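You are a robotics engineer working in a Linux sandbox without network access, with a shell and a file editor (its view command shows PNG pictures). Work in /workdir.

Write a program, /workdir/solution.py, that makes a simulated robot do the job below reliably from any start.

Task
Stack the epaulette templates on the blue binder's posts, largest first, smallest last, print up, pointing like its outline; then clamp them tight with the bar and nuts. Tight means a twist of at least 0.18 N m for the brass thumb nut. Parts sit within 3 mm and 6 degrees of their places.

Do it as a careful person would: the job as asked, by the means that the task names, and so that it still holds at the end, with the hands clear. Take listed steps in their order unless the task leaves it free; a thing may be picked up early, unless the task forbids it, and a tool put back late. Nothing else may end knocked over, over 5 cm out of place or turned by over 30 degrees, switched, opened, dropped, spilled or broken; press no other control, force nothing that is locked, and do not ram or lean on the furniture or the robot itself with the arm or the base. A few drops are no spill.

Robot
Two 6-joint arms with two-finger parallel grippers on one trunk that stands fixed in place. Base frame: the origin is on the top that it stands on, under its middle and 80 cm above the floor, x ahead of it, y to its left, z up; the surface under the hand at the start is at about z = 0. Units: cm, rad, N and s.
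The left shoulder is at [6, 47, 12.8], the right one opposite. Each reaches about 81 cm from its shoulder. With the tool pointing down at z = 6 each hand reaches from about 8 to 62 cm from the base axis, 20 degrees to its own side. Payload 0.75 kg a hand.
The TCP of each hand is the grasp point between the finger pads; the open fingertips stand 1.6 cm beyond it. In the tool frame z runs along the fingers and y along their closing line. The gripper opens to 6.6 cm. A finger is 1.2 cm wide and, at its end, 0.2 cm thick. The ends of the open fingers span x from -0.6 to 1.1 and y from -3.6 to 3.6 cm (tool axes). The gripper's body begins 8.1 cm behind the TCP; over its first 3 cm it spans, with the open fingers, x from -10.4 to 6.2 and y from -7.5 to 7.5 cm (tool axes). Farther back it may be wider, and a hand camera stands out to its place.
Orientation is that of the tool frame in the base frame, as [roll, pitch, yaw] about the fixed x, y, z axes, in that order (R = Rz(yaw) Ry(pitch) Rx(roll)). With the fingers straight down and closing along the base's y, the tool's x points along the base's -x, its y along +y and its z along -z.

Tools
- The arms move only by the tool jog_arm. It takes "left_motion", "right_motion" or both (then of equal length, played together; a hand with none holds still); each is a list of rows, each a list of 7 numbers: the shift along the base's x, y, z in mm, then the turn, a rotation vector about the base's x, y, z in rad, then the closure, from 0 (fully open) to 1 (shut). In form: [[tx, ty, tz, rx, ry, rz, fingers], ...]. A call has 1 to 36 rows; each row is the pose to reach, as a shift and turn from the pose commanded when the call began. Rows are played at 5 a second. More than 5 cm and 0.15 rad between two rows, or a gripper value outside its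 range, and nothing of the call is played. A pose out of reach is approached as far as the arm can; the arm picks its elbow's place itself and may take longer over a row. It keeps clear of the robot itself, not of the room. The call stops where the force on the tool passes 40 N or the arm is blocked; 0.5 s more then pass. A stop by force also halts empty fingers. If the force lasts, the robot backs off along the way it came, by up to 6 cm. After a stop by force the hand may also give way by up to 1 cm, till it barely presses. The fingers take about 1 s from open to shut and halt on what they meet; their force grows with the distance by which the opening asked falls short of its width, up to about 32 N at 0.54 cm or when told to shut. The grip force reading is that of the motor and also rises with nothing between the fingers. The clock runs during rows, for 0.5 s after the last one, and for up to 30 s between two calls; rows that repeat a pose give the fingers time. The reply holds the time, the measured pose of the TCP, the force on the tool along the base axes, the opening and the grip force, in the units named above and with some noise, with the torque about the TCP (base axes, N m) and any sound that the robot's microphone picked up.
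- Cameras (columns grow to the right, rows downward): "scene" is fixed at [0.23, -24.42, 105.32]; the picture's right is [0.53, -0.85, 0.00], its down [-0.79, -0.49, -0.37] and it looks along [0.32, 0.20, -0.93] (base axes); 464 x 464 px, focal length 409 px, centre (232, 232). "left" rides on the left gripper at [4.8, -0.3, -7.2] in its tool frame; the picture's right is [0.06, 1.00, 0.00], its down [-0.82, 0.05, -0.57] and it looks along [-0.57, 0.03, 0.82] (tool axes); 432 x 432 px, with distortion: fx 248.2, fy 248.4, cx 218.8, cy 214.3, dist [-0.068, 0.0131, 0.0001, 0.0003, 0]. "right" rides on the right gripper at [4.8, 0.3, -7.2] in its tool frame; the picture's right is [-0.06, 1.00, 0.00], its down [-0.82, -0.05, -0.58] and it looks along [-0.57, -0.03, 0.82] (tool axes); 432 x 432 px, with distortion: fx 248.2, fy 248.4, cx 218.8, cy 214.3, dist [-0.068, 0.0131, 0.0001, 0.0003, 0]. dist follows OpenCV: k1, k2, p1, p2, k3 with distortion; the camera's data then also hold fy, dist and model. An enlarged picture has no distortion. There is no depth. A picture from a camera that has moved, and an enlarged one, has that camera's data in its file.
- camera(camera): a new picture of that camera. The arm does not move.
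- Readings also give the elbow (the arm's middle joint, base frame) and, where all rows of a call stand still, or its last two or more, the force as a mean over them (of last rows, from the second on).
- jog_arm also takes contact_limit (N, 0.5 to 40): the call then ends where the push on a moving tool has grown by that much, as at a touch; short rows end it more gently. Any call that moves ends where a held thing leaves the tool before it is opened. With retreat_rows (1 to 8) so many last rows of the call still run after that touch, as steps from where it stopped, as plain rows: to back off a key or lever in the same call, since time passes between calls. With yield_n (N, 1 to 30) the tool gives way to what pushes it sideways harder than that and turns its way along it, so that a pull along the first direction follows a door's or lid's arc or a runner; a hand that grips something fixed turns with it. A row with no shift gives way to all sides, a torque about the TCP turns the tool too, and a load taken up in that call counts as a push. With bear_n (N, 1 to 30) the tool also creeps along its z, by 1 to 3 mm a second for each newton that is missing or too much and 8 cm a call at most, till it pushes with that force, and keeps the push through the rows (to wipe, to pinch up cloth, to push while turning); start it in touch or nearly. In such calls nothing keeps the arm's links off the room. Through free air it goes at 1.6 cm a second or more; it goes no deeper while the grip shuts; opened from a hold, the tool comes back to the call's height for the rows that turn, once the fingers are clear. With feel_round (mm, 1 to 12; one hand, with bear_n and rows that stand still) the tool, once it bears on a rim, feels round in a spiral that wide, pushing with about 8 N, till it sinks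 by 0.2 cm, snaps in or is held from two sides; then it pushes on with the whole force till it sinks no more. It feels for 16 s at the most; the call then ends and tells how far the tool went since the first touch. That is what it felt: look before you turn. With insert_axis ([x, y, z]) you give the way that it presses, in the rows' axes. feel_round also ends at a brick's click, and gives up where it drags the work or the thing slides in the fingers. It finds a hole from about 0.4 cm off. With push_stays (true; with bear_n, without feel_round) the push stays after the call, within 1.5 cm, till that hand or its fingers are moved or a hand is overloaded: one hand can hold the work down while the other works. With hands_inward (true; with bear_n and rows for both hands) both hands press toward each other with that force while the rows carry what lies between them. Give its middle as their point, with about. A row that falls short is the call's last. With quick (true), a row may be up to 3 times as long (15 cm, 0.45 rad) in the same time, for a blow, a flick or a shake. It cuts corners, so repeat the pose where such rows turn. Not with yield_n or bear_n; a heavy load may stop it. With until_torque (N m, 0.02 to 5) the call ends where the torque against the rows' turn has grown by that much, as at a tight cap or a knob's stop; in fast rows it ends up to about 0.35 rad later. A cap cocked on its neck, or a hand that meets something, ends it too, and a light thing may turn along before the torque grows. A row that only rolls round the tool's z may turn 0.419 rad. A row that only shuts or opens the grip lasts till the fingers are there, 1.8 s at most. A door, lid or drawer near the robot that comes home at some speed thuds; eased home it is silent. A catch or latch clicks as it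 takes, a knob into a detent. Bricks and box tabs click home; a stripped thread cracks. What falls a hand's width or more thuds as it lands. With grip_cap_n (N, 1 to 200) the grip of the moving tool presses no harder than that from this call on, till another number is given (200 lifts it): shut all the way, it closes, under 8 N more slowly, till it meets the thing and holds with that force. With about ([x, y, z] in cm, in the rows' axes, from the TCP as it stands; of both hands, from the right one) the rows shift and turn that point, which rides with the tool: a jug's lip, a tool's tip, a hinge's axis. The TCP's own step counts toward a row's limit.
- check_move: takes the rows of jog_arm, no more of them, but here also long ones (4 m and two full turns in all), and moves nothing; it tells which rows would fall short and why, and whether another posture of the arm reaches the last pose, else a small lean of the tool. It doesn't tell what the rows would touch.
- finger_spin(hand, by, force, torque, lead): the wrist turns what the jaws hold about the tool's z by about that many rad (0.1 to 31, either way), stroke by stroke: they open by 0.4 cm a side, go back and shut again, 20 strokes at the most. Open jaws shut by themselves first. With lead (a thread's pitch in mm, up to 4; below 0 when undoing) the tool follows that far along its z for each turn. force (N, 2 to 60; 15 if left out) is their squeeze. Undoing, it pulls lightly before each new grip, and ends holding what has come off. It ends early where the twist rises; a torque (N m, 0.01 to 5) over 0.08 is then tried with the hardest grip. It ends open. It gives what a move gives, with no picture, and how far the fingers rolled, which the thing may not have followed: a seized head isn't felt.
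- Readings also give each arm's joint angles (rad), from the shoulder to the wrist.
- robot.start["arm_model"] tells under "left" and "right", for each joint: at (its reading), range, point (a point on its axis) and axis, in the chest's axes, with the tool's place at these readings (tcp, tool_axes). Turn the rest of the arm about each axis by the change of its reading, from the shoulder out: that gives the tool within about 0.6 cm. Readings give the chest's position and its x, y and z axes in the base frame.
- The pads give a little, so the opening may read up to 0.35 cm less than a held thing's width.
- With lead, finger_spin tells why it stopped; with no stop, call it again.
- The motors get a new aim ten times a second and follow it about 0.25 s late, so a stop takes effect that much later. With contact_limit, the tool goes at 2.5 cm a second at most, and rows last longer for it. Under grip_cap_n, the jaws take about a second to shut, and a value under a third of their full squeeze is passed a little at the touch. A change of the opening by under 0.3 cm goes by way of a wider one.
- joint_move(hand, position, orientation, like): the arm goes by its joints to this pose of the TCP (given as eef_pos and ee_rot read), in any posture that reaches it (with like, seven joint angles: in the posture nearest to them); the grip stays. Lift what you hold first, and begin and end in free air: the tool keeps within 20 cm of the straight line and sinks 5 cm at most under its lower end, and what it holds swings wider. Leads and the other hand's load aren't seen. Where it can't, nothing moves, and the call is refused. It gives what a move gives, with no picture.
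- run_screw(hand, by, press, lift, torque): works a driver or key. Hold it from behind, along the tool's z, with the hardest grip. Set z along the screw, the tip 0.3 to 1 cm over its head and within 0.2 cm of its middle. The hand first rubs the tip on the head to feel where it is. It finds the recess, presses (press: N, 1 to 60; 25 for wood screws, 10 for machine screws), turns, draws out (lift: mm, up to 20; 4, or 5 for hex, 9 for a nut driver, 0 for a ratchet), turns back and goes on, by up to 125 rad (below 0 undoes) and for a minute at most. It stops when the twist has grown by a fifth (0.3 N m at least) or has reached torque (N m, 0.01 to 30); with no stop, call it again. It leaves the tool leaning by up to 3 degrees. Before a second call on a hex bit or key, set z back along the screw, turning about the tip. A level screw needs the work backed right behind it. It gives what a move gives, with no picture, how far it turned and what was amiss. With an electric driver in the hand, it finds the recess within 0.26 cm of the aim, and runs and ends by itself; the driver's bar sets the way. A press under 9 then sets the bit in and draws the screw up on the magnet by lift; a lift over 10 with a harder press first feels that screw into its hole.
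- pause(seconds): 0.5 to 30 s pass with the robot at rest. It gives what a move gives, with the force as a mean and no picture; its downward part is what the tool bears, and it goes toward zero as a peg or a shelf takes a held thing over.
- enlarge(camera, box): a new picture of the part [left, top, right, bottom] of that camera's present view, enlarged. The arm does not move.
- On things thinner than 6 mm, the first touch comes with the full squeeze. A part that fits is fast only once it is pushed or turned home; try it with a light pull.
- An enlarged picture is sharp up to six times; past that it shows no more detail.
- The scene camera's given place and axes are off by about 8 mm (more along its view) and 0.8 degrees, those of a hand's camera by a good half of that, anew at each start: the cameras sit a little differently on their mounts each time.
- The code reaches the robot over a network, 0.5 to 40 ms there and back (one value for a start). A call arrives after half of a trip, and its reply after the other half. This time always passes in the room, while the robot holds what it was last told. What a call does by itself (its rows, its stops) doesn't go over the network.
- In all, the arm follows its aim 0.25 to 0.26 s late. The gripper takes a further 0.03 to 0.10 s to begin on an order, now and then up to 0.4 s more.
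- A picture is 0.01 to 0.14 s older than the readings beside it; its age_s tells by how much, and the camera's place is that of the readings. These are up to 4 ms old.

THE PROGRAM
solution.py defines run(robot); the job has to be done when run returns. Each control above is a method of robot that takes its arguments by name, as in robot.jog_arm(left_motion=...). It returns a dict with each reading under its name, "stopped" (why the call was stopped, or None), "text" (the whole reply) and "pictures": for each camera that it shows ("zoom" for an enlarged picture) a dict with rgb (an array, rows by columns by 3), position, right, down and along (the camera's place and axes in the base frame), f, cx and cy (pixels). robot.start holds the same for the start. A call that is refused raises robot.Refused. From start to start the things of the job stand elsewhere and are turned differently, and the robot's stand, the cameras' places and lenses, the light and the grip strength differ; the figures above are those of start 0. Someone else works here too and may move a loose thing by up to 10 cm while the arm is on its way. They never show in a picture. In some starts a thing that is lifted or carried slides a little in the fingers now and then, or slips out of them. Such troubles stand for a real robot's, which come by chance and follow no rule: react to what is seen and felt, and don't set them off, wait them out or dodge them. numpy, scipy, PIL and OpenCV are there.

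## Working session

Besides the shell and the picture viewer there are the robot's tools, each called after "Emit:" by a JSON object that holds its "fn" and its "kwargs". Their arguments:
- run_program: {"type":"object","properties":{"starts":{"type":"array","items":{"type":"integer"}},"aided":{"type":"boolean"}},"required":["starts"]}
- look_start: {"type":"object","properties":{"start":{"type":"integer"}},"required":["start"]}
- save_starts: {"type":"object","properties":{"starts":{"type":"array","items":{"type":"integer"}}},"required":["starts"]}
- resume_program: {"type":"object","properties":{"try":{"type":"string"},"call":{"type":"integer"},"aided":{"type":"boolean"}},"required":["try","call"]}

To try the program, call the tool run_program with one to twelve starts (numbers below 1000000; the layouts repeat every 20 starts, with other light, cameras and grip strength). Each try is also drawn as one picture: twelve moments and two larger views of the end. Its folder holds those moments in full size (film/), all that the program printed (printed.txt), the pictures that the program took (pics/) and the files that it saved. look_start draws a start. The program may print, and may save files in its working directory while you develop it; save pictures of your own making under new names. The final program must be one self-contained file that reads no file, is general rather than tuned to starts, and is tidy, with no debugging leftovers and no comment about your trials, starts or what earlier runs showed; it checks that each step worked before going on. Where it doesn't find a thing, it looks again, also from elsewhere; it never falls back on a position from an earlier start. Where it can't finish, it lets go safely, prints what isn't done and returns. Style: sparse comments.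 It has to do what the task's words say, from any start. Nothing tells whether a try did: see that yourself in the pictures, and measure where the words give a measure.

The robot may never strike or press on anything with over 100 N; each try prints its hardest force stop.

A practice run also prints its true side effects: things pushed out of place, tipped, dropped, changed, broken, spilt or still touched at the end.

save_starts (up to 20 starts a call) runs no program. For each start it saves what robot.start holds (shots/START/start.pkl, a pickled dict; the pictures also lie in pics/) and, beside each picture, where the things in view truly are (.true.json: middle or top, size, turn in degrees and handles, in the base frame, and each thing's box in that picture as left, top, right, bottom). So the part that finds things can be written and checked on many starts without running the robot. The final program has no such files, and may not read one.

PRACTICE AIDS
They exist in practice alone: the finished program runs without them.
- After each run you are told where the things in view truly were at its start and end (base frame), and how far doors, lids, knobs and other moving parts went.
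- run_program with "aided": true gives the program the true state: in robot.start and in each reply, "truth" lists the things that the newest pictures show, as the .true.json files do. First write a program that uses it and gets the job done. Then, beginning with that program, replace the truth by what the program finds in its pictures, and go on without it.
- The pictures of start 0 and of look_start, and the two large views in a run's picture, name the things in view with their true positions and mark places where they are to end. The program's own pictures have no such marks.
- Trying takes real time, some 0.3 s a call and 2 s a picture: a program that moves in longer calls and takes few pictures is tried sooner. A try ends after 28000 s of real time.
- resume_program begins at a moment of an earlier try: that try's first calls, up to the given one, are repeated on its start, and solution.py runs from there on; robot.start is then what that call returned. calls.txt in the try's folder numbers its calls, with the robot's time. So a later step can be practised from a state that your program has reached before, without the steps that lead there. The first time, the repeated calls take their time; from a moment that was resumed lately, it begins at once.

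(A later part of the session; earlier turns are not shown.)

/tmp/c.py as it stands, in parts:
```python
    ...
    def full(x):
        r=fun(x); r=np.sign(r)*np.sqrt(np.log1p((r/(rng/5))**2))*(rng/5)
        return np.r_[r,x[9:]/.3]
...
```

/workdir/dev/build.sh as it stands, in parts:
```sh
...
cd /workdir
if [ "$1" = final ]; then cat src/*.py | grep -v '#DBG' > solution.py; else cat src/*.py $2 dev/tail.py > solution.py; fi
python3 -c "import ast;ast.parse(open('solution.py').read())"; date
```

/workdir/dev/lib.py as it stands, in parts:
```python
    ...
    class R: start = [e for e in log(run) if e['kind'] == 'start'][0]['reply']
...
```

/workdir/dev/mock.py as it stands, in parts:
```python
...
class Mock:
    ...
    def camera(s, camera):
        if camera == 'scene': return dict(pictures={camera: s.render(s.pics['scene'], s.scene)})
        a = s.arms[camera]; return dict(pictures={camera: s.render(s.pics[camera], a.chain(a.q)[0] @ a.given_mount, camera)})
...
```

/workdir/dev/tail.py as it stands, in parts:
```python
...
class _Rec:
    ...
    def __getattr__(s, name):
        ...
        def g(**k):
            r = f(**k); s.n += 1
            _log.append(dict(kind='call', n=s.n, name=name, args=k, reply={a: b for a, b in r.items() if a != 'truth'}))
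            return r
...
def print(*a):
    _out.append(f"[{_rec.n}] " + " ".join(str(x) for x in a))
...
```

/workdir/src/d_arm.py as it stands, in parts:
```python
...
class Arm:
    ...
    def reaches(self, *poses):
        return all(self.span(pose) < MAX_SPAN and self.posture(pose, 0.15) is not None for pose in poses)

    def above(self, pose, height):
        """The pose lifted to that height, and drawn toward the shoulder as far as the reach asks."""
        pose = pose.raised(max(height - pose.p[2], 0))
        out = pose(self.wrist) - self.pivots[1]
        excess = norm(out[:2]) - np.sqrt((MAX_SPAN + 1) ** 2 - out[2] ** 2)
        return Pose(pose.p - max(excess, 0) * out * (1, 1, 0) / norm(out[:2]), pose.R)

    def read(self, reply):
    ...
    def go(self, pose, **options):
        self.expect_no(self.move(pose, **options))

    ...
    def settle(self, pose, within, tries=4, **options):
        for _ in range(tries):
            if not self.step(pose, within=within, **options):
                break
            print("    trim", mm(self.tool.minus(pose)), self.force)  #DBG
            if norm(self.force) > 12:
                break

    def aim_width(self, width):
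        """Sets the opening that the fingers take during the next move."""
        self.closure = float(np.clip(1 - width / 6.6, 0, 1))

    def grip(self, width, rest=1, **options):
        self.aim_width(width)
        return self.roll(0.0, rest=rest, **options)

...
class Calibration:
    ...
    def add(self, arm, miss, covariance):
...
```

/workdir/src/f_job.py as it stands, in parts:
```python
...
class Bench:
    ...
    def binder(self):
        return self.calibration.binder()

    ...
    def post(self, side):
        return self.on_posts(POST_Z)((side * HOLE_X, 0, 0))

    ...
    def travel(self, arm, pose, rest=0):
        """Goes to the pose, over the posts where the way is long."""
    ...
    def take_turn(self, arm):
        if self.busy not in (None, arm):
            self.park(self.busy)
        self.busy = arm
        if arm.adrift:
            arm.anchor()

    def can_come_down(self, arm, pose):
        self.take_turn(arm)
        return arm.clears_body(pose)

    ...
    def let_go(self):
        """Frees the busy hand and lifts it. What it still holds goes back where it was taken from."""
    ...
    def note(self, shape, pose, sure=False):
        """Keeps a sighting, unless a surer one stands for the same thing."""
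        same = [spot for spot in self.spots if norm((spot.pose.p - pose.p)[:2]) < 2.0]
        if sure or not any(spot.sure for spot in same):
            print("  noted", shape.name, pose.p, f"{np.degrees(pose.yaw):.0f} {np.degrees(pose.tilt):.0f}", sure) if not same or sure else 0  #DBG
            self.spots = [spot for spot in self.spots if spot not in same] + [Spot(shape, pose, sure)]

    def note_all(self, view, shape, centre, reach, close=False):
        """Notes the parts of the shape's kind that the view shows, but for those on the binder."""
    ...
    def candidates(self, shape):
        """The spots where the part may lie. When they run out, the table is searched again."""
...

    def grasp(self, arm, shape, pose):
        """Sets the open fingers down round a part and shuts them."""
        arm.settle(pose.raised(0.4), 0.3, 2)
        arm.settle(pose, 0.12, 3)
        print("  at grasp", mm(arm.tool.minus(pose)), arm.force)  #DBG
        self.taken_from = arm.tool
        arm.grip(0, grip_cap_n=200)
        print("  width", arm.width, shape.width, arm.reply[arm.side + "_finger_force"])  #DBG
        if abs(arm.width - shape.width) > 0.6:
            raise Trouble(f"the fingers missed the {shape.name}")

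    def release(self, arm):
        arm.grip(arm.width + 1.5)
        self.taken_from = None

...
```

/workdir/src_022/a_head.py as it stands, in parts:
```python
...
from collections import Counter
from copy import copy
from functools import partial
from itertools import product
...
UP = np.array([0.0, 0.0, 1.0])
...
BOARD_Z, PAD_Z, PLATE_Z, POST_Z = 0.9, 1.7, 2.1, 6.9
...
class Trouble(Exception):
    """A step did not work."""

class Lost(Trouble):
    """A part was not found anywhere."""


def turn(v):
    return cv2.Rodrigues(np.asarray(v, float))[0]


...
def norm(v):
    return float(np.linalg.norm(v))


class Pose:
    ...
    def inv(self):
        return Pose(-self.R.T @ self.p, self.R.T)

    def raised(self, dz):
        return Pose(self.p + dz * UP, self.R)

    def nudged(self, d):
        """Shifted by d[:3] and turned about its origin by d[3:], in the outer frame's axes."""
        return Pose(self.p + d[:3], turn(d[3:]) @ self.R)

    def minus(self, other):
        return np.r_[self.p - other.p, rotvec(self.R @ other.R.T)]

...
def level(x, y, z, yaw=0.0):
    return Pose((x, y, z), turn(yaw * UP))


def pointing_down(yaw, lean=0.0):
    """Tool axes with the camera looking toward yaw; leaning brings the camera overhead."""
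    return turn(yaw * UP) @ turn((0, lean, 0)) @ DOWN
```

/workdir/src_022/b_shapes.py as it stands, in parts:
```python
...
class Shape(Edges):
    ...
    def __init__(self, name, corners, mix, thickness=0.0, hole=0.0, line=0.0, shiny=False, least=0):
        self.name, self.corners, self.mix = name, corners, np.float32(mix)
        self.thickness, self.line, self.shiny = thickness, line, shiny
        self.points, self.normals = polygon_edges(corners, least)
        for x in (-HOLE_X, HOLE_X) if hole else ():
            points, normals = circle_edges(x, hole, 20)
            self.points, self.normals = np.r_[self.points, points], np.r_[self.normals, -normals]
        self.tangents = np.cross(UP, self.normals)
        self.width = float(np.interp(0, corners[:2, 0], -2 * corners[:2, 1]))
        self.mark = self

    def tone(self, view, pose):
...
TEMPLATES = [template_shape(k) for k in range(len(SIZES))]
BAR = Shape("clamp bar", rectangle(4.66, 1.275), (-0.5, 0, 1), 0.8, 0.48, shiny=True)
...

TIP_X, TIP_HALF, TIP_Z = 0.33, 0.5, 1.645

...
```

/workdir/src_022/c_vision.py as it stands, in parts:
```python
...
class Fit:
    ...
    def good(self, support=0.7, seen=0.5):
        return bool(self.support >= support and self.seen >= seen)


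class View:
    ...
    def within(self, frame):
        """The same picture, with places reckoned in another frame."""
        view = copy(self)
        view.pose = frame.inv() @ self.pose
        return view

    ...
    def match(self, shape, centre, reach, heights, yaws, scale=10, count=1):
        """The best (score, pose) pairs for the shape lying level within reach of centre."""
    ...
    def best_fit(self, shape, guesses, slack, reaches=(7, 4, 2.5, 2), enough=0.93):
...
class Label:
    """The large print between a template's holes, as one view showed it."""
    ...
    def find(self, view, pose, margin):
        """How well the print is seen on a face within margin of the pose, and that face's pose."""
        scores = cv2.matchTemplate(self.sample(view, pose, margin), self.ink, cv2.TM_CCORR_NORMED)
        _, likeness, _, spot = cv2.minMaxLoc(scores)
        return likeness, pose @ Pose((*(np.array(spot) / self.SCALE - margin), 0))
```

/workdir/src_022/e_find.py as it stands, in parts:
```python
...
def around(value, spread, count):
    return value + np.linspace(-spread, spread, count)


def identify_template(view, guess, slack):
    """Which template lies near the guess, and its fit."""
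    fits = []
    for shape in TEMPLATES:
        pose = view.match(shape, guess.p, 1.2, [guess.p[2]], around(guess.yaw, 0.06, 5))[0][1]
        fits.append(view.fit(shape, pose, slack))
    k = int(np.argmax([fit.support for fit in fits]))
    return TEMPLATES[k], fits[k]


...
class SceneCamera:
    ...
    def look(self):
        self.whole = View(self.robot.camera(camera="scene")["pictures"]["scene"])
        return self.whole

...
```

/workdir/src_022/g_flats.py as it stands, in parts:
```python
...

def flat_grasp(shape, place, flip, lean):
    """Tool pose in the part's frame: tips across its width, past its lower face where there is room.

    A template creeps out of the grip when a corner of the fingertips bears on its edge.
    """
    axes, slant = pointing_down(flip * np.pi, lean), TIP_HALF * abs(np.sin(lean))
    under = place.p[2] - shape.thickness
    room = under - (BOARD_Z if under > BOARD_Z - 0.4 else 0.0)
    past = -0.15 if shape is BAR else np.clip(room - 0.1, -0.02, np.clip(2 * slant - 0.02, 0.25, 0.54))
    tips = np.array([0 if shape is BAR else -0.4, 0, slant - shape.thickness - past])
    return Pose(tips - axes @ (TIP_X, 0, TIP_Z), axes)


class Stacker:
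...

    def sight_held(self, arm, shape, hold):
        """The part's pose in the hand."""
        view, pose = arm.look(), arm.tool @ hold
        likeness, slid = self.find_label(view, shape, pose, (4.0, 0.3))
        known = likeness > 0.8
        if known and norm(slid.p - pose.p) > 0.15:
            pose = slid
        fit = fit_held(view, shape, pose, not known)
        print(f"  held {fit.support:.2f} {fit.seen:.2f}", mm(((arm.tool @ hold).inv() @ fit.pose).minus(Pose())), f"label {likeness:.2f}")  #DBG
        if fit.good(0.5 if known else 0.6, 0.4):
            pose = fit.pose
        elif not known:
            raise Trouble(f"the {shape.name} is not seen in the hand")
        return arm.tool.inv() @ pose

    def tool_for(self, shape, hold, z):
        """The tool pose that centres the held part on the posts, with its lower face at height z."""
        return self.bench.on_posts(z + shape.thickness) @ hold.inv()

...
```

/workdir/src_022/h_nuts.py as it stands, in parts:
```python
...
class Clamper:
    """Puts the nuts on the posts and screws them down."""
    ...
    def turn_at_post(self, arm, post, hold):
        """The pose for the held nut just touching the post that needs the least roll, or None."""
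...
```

```bash
cd /workdir && python3 - <<'E'
def sub(f,a,b):
    s=open(f).read(); assert s.count(a)==1,(f,a,s.count(a)); open(f,'w').write(s.replace(a,b))
sub('src/b_shapes.py',"        self.mark = self\n","        self.underside = np.c_[corners, np.full(len(corners), -thickness)]\n        self.mark = self\n")
sub('src/e_find.py','''def identify_template(view, guess, slack):
    """Which template lies near the guess, and its fit."""
    fits = []
    for shape in TEMPLATES:
        pose = view.match(shape, guess.p, 1.2, [guess.p[2]], around(guess.yaw, 0.06, 5))[0][1]
        fits.append(view.fit(shape, pose, slack))
    k = int(np.argmax([fit.support for fit in fits]))
    return TEMPLATES[k], fits[k]
''','''def match_near(view, shape, guess, reach, heights, yaws):
    """The best score and pose of the shape, parallel to the guess and near it."""
    score, pose = view.within(guess).match(shape, (0, 0), reach, heights, yaws)[0]
    return score, guess @ pose


def identify_template(view, guess, slack):
    """Which template lies near the guess, and its fit."""
    fits = [view.fit(shape, match_near(view, shape, guess, 1.2, [0], around(0, 0.06, 5))[1], slack)
            for shape in TEMPLATES]
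    k = int(np.argmax([fit.support for fit in fits]))
    return TEMPLATES[k], fits[k]


def fit_askew(view, shape, guess):
    """A flat part that lies near the guess at any slant."""
    frames = [level(*guess.p, guess.yaw) @ Pose(R=turn((roll, pitch, 0)))
              for roll, pitch in product(around(0, 0.6, 5), around(0, 0.5, 5))]
    hits = [match_near(view, shape, frame, 2.0, (-1, 0, 1, 2), around(0, 0.15, 5)) for frame in frames]
    return view.best_fit(shape, [pose for _, pose in sorted(hits, key=lambda hit: -hit[0])[:6]], (0.5, 0.12))
''')
sub('src/f_job.py','''    def grasp(self, arm, shape, pose):
        """Sets the open fingers down round a part and shuts them."""
        arm.settle(pose.raised(0.4), 0.3, 2)
''','''    def grasp(self, arm, shape, pose, up=UP):
        """Sets the open fingers down round a part and shuts them."""
        arm.settle(Pose(pose.p + 0.4 * up, pose.R), 0.3, 2)
''')
s=open('src/g_flats.py').read()
a=s.index("def flat_grasp"); b=s.index("    def sight_held")
s=s[:a]+'''def lowest(shape, place):
    return place(shape.underside)[:, 2].min()


def is_fallen(shape, place):
    """Whether the part lies askew, or on the ground and not on pads."""
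    return place.tilt > 0.2 or lowest(shape, place) < PAD_Z - 0.4


def finger_gap(shape, place):
    return 0.45 if is_fallen(shape, place) else 0.75


def squeezed(shape, place):
    """The pose in which a part is taken: less rolled about its low edge, which lets both fingers reach its sides."""
    roll = Rotation.from_matrix(place.R).as_euler("xyz")[0]
    edge = np.array([0, -np.sign(roll) * shape.width / 2, -shape.thickness])
    return place @ Pose(edge, turn((np.clip(0.75 * roll, -0.45, 0.45) - roll, 0, 0))) @ Pose(-edge)


def flat_grasp(shape, place, x, flip, lean):
    """Tool pose in the part's frame: tips across its width, past its lower face where there is room.

    A template creeps out of the grip when a corner of the fingertips bears on its edge.
    """
    axes, slant = pointing_down(flip * np.pi, lean), TIP_HALF * abs(np.sin(lean))
    out = shape.width / 2 + finger_gap(shape, place) + TIP_THICKNESS
    room = place([(x, y, -shape.thickness) for y in (-out, out)])[:, 2].min() - min(lowest(shape, place), BOARD_Z)
    past = min(-0.15 if shape is BAR else np.clip(2 * slant - 0.02, 0.25, 0.54), max(room - 0.1, min(room, 0)))
    return Pose((x, 0, slant - shape.thickness - past) - axes @ (TIP_X, 0, TIP_Z), axes)


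class Stacker:
    """Puts the templates and the bar on the posts."""

    def __init__(self, bench):
        self.bench, self.labels, self.homes = bench, {}, {}
        self.way, self.failures, self.fallen_tries = None, Counter(), Counter()

    def plan(self, shape, place, goal=None, x=0.0):
        """The arm and grasp, as upright as may be, that reach both the part and its goal, by default the posts."""
        bench, place = self.bench, squeezed(shape, place)
        arms = sorted(bench.arms, key=lambda arm: norm(place.p - arm.pivots[1]))
        leans = (0.0,) * bool(goal) + (0.15, 0.25, 0.35, 0.45, 0.55, 0.65)
        goal = goal or bench.binder
        ends = place, place.raised(7), goal, goal.raised(POST_Z + 2.5 - goal.p[2])
        for outward, arm, lean in product((False, True), arms, leans):
            flip = (arm.sign * np.sin(goal.yaw) < 0) != outward
            grasp = flat_grasp(shape, place, x - 0.4 * (shape is not BAR), flip, lean)
            self.way = shape, arm, outward, lean
            if (self.failures[self.way] < 2 and arm.reaches(*[end @ grasp for end in ends])
                    and bench.can_come_down(arm, place @ grasp)):
                print("  plan", arm.side, outward, lean) if outward or lean != 0.15 else 0  #DBG
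                return arm, grasp
        raise OutOfReach(f"the {shape.name} is out of reach")

    def aligned(self, shape, pose):
        """The pose with noise in its tilt dropped, and the bar's ends named as at the binder."""
        if shape is BAR and np.cos(pose.yaw - self.bench.binder.yaw) < 0:
            pose = pose @ level(0, 0, 0, np.pi)
        return level(*pose.p, pose.yaw) if pose.tilt < 0.04 else pose

    def sight(self, view, shape, guess, reach):
        """The shape and pose of what lies near the guess; the shape is None where nothing does."""
        slack = (0.4, 0.04)
        if guess.p[2] > self.bench.top and norm((guess.p - self.bench.binder.p)[:2]) < 4:
            found, fit = shape, view.best_fit(shape.mark, [guess], slack)
        else:
            pose = match_near(view, shape, guess, reach, (0.0, -0.8) if reach > 2 else (0.0,), around(0, 0.12, 9))[1]
            found, fit = (shape, view.fit(shape, pose, slack)) if shape is BAR else identify_template(view, pose, slack)
            if not fit.good(0.9):
                askew = fit_askew(view, shape, pose)
                print(f"  level {found.name} {fit.support:.2f} askew {askew.support:.2f}")  #DBG
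                if askew.good(max(fit.support + 0.08, 0.75)):
                    found, fit = shape, askew
        print(f"  sight {found.name} {fit.support:.2f} {fit.seen:.2f}", fit.pose.p.round(2), np.degrees([fit.pose.yaw, fit.pose.tilt]).round(1))  #DBG
        return found if fit.good() else None, self.aligned(found, fit.pose)

    def locate(self, shape):
        """Finds the part with a hand's camera."""
        bench = self.bench
        for spot in bench.candidates(shape):
            guess = spot.pose if spot.sure else level(*spot.pose.p[:2], PAD_Z + shape.thickness, spot.pose.yaw)
            guess = self.aligned(spot.shape, guess)
            arm, grasp = self.plan(shape, guess)
            bench.take_turn(arm)
            arm.closure = 0.0
            bench.travel(arm, guess.raised(7) @ grasp, rest=3)
            view = arm.look()
            found, place = self.sight(view, shape, guess, 2.5)
            if found is shape:
                return place
            if found:
                bench.note(found, place, True)
            else:
                bench.note_all(view, shape, guess.p, 12, True)

    def find_label(self, view, shape, pose, margin=0.3):
        return self.labels[shape].find(view, pose, np.array(margin)) if shape in self.labels else (0.0, pose)

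    def take(self, shape, place, arm, grasp):
        """Grasps the part after a look from close by. Gives its pose in the hand."""
        bench = self.bench
        bench.take_turn(arm)
        arm.aim_width(shape.width + 2 * finger_gap(shape, place))
        bench.travel(arm, squeezed(shape, place) @ Pose(1.5 * UP) @ grasp, rest=3)
        view = arm.look()
        found, place = self.sight(view, shape, place, 1.0)
        if found is not shape:
            raise Trouble(f"the {shape.name} is not where it was")
        if shape is not BAR:
            label = self.labels.setdefault(shape, Label(view, place))
            if label.ink.std() < 0.04 or label.find(view, place, 0.3)[0] < 0.6:
                raise Trouble(f"the {shape.name} does not show its print")
        place = squeezed(shape, place)
        bench.grasp(arm, shape, place @ grasp, place.R[:, 2])
        return arm.tool.inv() @ place

    def put_back(self, shape, place):
        """Lays a fallen part on its pads again, where the fingers can take it well."""
        bench, home = self.bench, self.homes[shape]
        arm, grasp = self.plan(shape, place, home, (0, 2, -2)[self.fallen_tries[shape] % 3])
        self.fallen_tries[shape] += 1
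        tool = home @ self.take(shape, place, arm, grasp).inv()
        arm.go(arm.above(arm.tool, POST_Z + 4.0), step=2.0)
        bench.travel(arm, tool.raised(1.2), rest=2)
        arm.settle(tool.raised(0.25), 0.15, 3)
        bench.release(arm)
        arm.go(arm.tool.raised(2.5), step=1.5)
        bench.note(shape, home, True)
        self.fallen_tries[shape] = 0

    def pick(self, shape):
        place = self.locate(shape)
        if not is_fallen(shape, place):
            self.homes.setdefault(shape, place)
        elif shape in self.homes:
            with suppress(OutOfReach):
                self.put_back(shape, place)
                place = self.locate(shape)
        arm, grasp = self.plan(shape, place)
        return arm, self.take(shape, place, arm, grasp)

'''+s[b:]
open('src/g_flats.py','w').write(s)
sub('src/a_head.py','''class Lost(Trouble):
    """A part was not found anywhere."""
''','''class Lost(Trouble):
    """A part was not found anywhere."""


class OutOfReach(Trouble):
    """No grasp reaches both a part and its goal."""
''')
sub('src/a_head.py',"from copy import copy\n","from contextlib import suppress\nfrom copy import copy\n")
sub('src/b_shapes.py',"TIP_X, TIP_HALF, TIP_Z = 0.33, 0.5, 1.645","TIP_X, TIP_Z, TIP_HALF, TIP_THICKNESS = 0.33, 1.645, 0.5, 0.2")
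sub('dev/tail.py',"reply={a: b for a, b in r.items() if a != 'truth'}","reply={a: b for a, b in r.items() if a != 'truth' or r.get('pictures')}")
E
cat > dev/drop.py <<'E'


# ---- development only: lets go of each part once on its way, to practise finding it again
_rng = np.random.RandomState(0)
_pass, _dropped = Stacker.pass_tips, set()
def _scatter(arm, above, wide):
    _rng.seed(int(abs(arm.tool.p[0] * 1e6)) % 99991)
    top = arm.above(arm.tool, above.p[2])
    if _rng.rand() < 0.7:
        pose = arm.tool.raised(_rng.uniform(3, 7)).nudged(np.r_[_rng.normal(0, wide, 2), 0, 0, 0, _rng.normal(0, .15)])
        arm.go(arm.tool.raised(2))
    else:
        arm.go(top); pose = top.nudged(_rng.uniform(0.15, 0.8) * above.minus(top))
    if not arm.reaches(pose): pose = top
    arm.go(pose)
    arm.grip(min(6.6, arm.width + 1))
    print("DROP at", pose.p)
    raise Trouble("dropped on purpose")
def _drop(self, arm, shape, hold):
    if shape in _dropped: return _pass(self, arm, shape, hold)
    _dropped.add(shape)
    _scatter(arm, self.tool_for(shape, hold, POST_Z + 2.0), 1.4)
Stacker.pass_tips = _drop
_stack = Stacker.stack
def _stack2(self, shape):
    try: _stack(self, shape)
    except Trouble as t: print("FAILED", t); self.bench.let_go()
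Stacker.stack = _stack2
_place = Clamper.place
def _place2(self, arm, hold, side):
    if side in _dropped: return _place(self, arm, hold, side)
    _dropped.add(side)
    _scatter(arm, self.turn_at_post(arm, self.bench.post(side), hold).raised(2.4) @ hold.inv(), 1.0)
Clamper.place = _place2
Clamper.screw = lambda *a: None
E
dev/build.sh x dev/drop.py; python3 dev/mock.py 5 "{2:slip(6,(1,2,.2)),8:slip(6,(-2,1,.1))}" | grep -v "trim\|gap\|holes\|down\|on post\|centre\|stroke" | cut -c1-150 | head -120
```

```text
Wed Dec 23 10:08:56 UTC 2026
== find the binder 0.0
binder 0.8887830376625061 [34.5  9.   2.1] -90.2811266146075
  fingers 0.98 [-0.  -0.1 -0.3 -0.  -0.   0. ]
  binder left 1.00 1.00 [-0.   0.1  0.3 -0.   0.2  0.3]
  fingers 1.00 [-0.  0. -0. -0.  0. -0.]
  binder left 1.00 0.85 [-0.1 -0.  -0.  -0.  -0.2 -0. ]
  binder left 1.00 0.97 [ 0.  -0.2  0.   0.1  0.1  0. ]
  binder left 1.00 1.00 [ 0.  -0.   0.   0.   0.1 -0. ]
  errors [ 0. -0. -0.  0.  0. -0.] [ 0.    0.02 -0.03] [34.49  9.    2.1 ] -90.0
  fingers 1.00 [ 0.   0.1 -0.3  0.   0.  -0. ]
  binder right 1.00 1.00 [ 0.1 -0.1  0.3 -0.  -0.   0. ]
  fingers 0.98 [-0.  0.  0. -0.  0. -0.]
  binder right 1.00 0.86 [-0.  -0.  -0.   0.1  0.   0. ]
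  binder right 1.00 0.87 [-0.   0.   0.  -0.1 -0.1  0. ]
  binder right 1.00 1.00 [ 0.   0.1  0.  -0.1 -0.   0. ]
  errors [-0.  0.  0.  0. -0. -0.] [-0.    0.02 -0.03] [34.5  9.   2.1] -90.0
== stack the template 3XL 38.7
  noted clamp bar [23.97  9.    2.48] 90 0 False
  noted template L [23.55 30.75  2.31] -90 2 False
  noted template 3XL [31.56 30.72  2.48] -90 1 False
  noted template 2XL [ 23.58 -12.72   2.43] -90 2 False
  noted template S [ 31.54 -12.73   2.39] -90 1 False
  noted template M [39.52 30.74  2.37] -90 1 False
  noted template XL [ 39.53 -12.71   2.5 ] -90 1 False
  sight template 3XL 1.00 1.00 [31.5  30.79  2.15] [-90.    0.5]
  sight template 3XL 1.00 0.90 [31.5  30.79  2.12] [-90.    0.1]
  at grasp [ 0.2  0.1  0.1  0.7  1.4 -0.1] [0. 0. 0.]
  width 5.155 5.155 32.0
  held 1.00 0.70 [-0.   0.  -0.3 -0.  -0.  -0. ] label 0.99
  held 1.00 0.70 [ 0. -0. -0.  0.  0. -0.] label 0.99
  held 1.00 0.70 [-0. -0.  0.  0. -0.  0.] label 0.99
      mock: dropped template 3XL [34.5  9.   2.5]
  binder left 0.81 0.97 [-0.3 -0.1 -1.  -1.   0.4  0.4]
  placed 1.00 0.98 beneath 0.00 0.00 hanging 0.24
== stack the template 2XL 75.60000000000038
  plan right False 0.45
  sight template 2XL 1.00 1.00 [ 23.46 -12.78   2.17] [-90.    0.2]
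  plan right False 0.45
  sight template 2XL 1.00 1.00 [ 23.46 -12.77   2.14] [-90.    0.1]
  at grasp [ 0.1  0.1  0.  -1.   0.6  0.3] [0. 0. 0.]
  width 4.852631578947369 4.852631578947369 32.0
      mock: dropped template 2XL [ 24.49 -10.8    1.3 ]
TROUBLE the right arm was stopped in row 1: the held thing left the tool; the commanded pose is now the measured one
  binder left 0.86 0.99 [-0.1  0.1  1.4 -0.2  0.1  0. ]
  placed 0.50 0.25 beneath 1.00 0.99 hanging 0.22
  noted template 2XL [ 24.63 -10.67   1.94] -78 2 False
  plan right False 0.45
  sight template 2XL 1.00 1.00 [ 24.5  -10.84   1.38] [-78.1   0.3]
  plan right False 0.0
  sight template 2XL 1.00 0.87 [ 24.47 -10.83   1.35] [-78.1   0.1]
  at grasp [ 0.3 -0.   0.  -1.   0.5 -0. ] [0. 0. 0.]
  width 4.852631578947369 4.852631578947369 32.0
      mock: dropped template 2XL [ 23.45 -12.77   1.3 ]
  noted template 2XL [ 23.46 -12.78   2.17] -90 0 True
  plan right False 0.45
  sight template 2XL 1.00 1.00 [ 23.45 -12.81   1.38] [-90.    0.1]
  plan right False 0.45
  sight template 2XL 1.00 1.00 [ 23.46 -12.82   1.34] [-90.    0.1]
  at grasp [ 0.1  0.1  0.  -1.   0.6  0.3] [0. 0. 0.]
  width 4.852631578947369 4.852631578947369 32.0
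  held 1.00 1.00 [ 0.   0.  -0.2  0.   0.1 -0. ] label 0.99
  held 1.00 1.00 [-0.  0. -0. -0. -0.  0.] label 0.99
  held 1.00 1.00 [-0.  0.  0.  0. -0.  0.] label 0.99
      mock: dropped template 2XL [34.5  9.   2.9]
  binder right 0.76 1.00 [-0.1  0.1  0.8 -0.4 -0.5  0. ]
  placed 1.00 0.99 beneath 0.51 0.19 hanging 0.77
== stack the template XL 154.89999999999998
  plan right False 0.45
  sight template XL 1.00 1.00 [ 39.51 -12.83   2.13] [-89.8   0.4]
  plan right False 0.45
  sight template XL 1.00 1.00 [ 39.51 -12.85   2.1 ] [-89.8   0.2]
  at grasp [ 0.1  0.1  0.  -0.6  0.6  0.3] [0. 0. 0.]
  width 4.550000000000001 4.550000000000001 32.0
  held 1.00 1.00 [-0.1  0.  -0.3 -0.  -0.1  0. ] label 0.99
  held 1.00 1.00 [-0.  0. -0. -0. -0. -0.] label 0.99
  held 1.00 1.00 [-0. -0.  0.  0. -0.  0.] label 0.99
      mock: dropped template XL [34.5  9.   3.3]
  binder right 0.76 1.00 [-0.  -0.   0.5 -0.1  0.1  0. ]
  placed 1.00 0.99 beneath 0.48 0.27 hanging 0.78
== stack the template L 181.599999999999
  sight template L 1.00 1.00 [23.59 30.77  2.37] [-89.8   0.1]
  sight template L 1.00 0.97 [23.57 30.77  2.32] [-89.8   0.2]
  at grasp [ 0.3  0.1  0.1  1.4  1.6 -0.1] [0. 0. 0.]
  width 4.247058823529411 4.247058823529411 32.0
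  held 1.00 0.88 [-0.  -0.1 -0.4  0.   0.1  0. ] label 0.99
  held 1.00 0.88 [ 0. -0. -0.  0.  0. -0.] label 0.99
  held 1.00 0.88 [ 0.  0. -0. -0.  0. -0.] label 0.99
      mock: dropped template L [34.5  9.   3.7]
  binder left 0.83 0.97 [ 0.  -0.2  0.6  1.4 -0.3 -0.1]
  placed 1.00 0.98 beneath 0.41 0.21 hanging 0.70
== stack the template M 213.09999999999775
  sight template M 1.00 1.00 [39.6  30.78  2.25] [-89.8   0.4]
  sight template M 1.00 0.99 [39.58 30.78  2.19] [-89.8   0.1]
  at grasp [ 0.2 -0.   0.   0.5  1.2 -0.2] [0. 0. 0.]
  width 3.9437499999999996 3.9437499999999996 32.0
  held 1.00 0.98 [-0.  -0.1 -0.3  0.2  0.   0. ] label 0.99
  held 1.00 0.98 [ 0. -0.  0.  0.  0.  0.] label 0.99
  held 1.00 0.98 [-0. -0. -0.  0. -0.  0.] label 0.99
      mock: dropped template M [34.5  9.   4.1]
  binder left 0.82 0.97 [ 0.1 -0.   0.9  1.1 -0.3 -0.1]
  placed 1.00 0.97 beneath 0.41 0.22 hanging 0.77
== stack the template S 238.49999999999682
  plan right False 0.45
  sight template S 1.00 1.00 [ 31.51 -12.87   2.09] [-89.8   0.3]
  plan right False 0.45
  sight template S 1.00 1.00 [ 31.52 -12.88   2.05] [-89.9   0.4]
  at grasp [ 0.1  0.1  0.  -0.7  0.7  0.3] [0. 0. 0.]
  width 3.6399999999999997 3.6399999999999997 32.0
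      mock: dropped template S [ 29.5  -11.79   1.3 ]
TROUBLE the right arm was stopped in row 1: the held thing left the tool; the commanded pose is now the measured one
  binder left 0.80 0.99 [-0.   0.1  0.2 -0.2 -0.1 -0. ]
  placed 0.51 0.04 beneath 1.00 0.97 hanging 0.05
  noted template S [ 29.62 -11.63   2.01] -84 1 False
  plan right False 0.45
  sight template S 1.00 1.00 [ 29.52 -11.87   1.3 ] [-84.    0.4]
  plan right False 0.0
  sight template S 1.00 1.00 [ 29.52 -11.86   1.26] [-84.    0.3]
  at grasp [ 0.2  0.   0.  -0.9  0.6 -0. ] [0. 0. 0.]
  width 3.6399999999999997 3.6399999999999997 32.0
      mock: dropped template S [ 31.49 -12.82   1.3 ]
```

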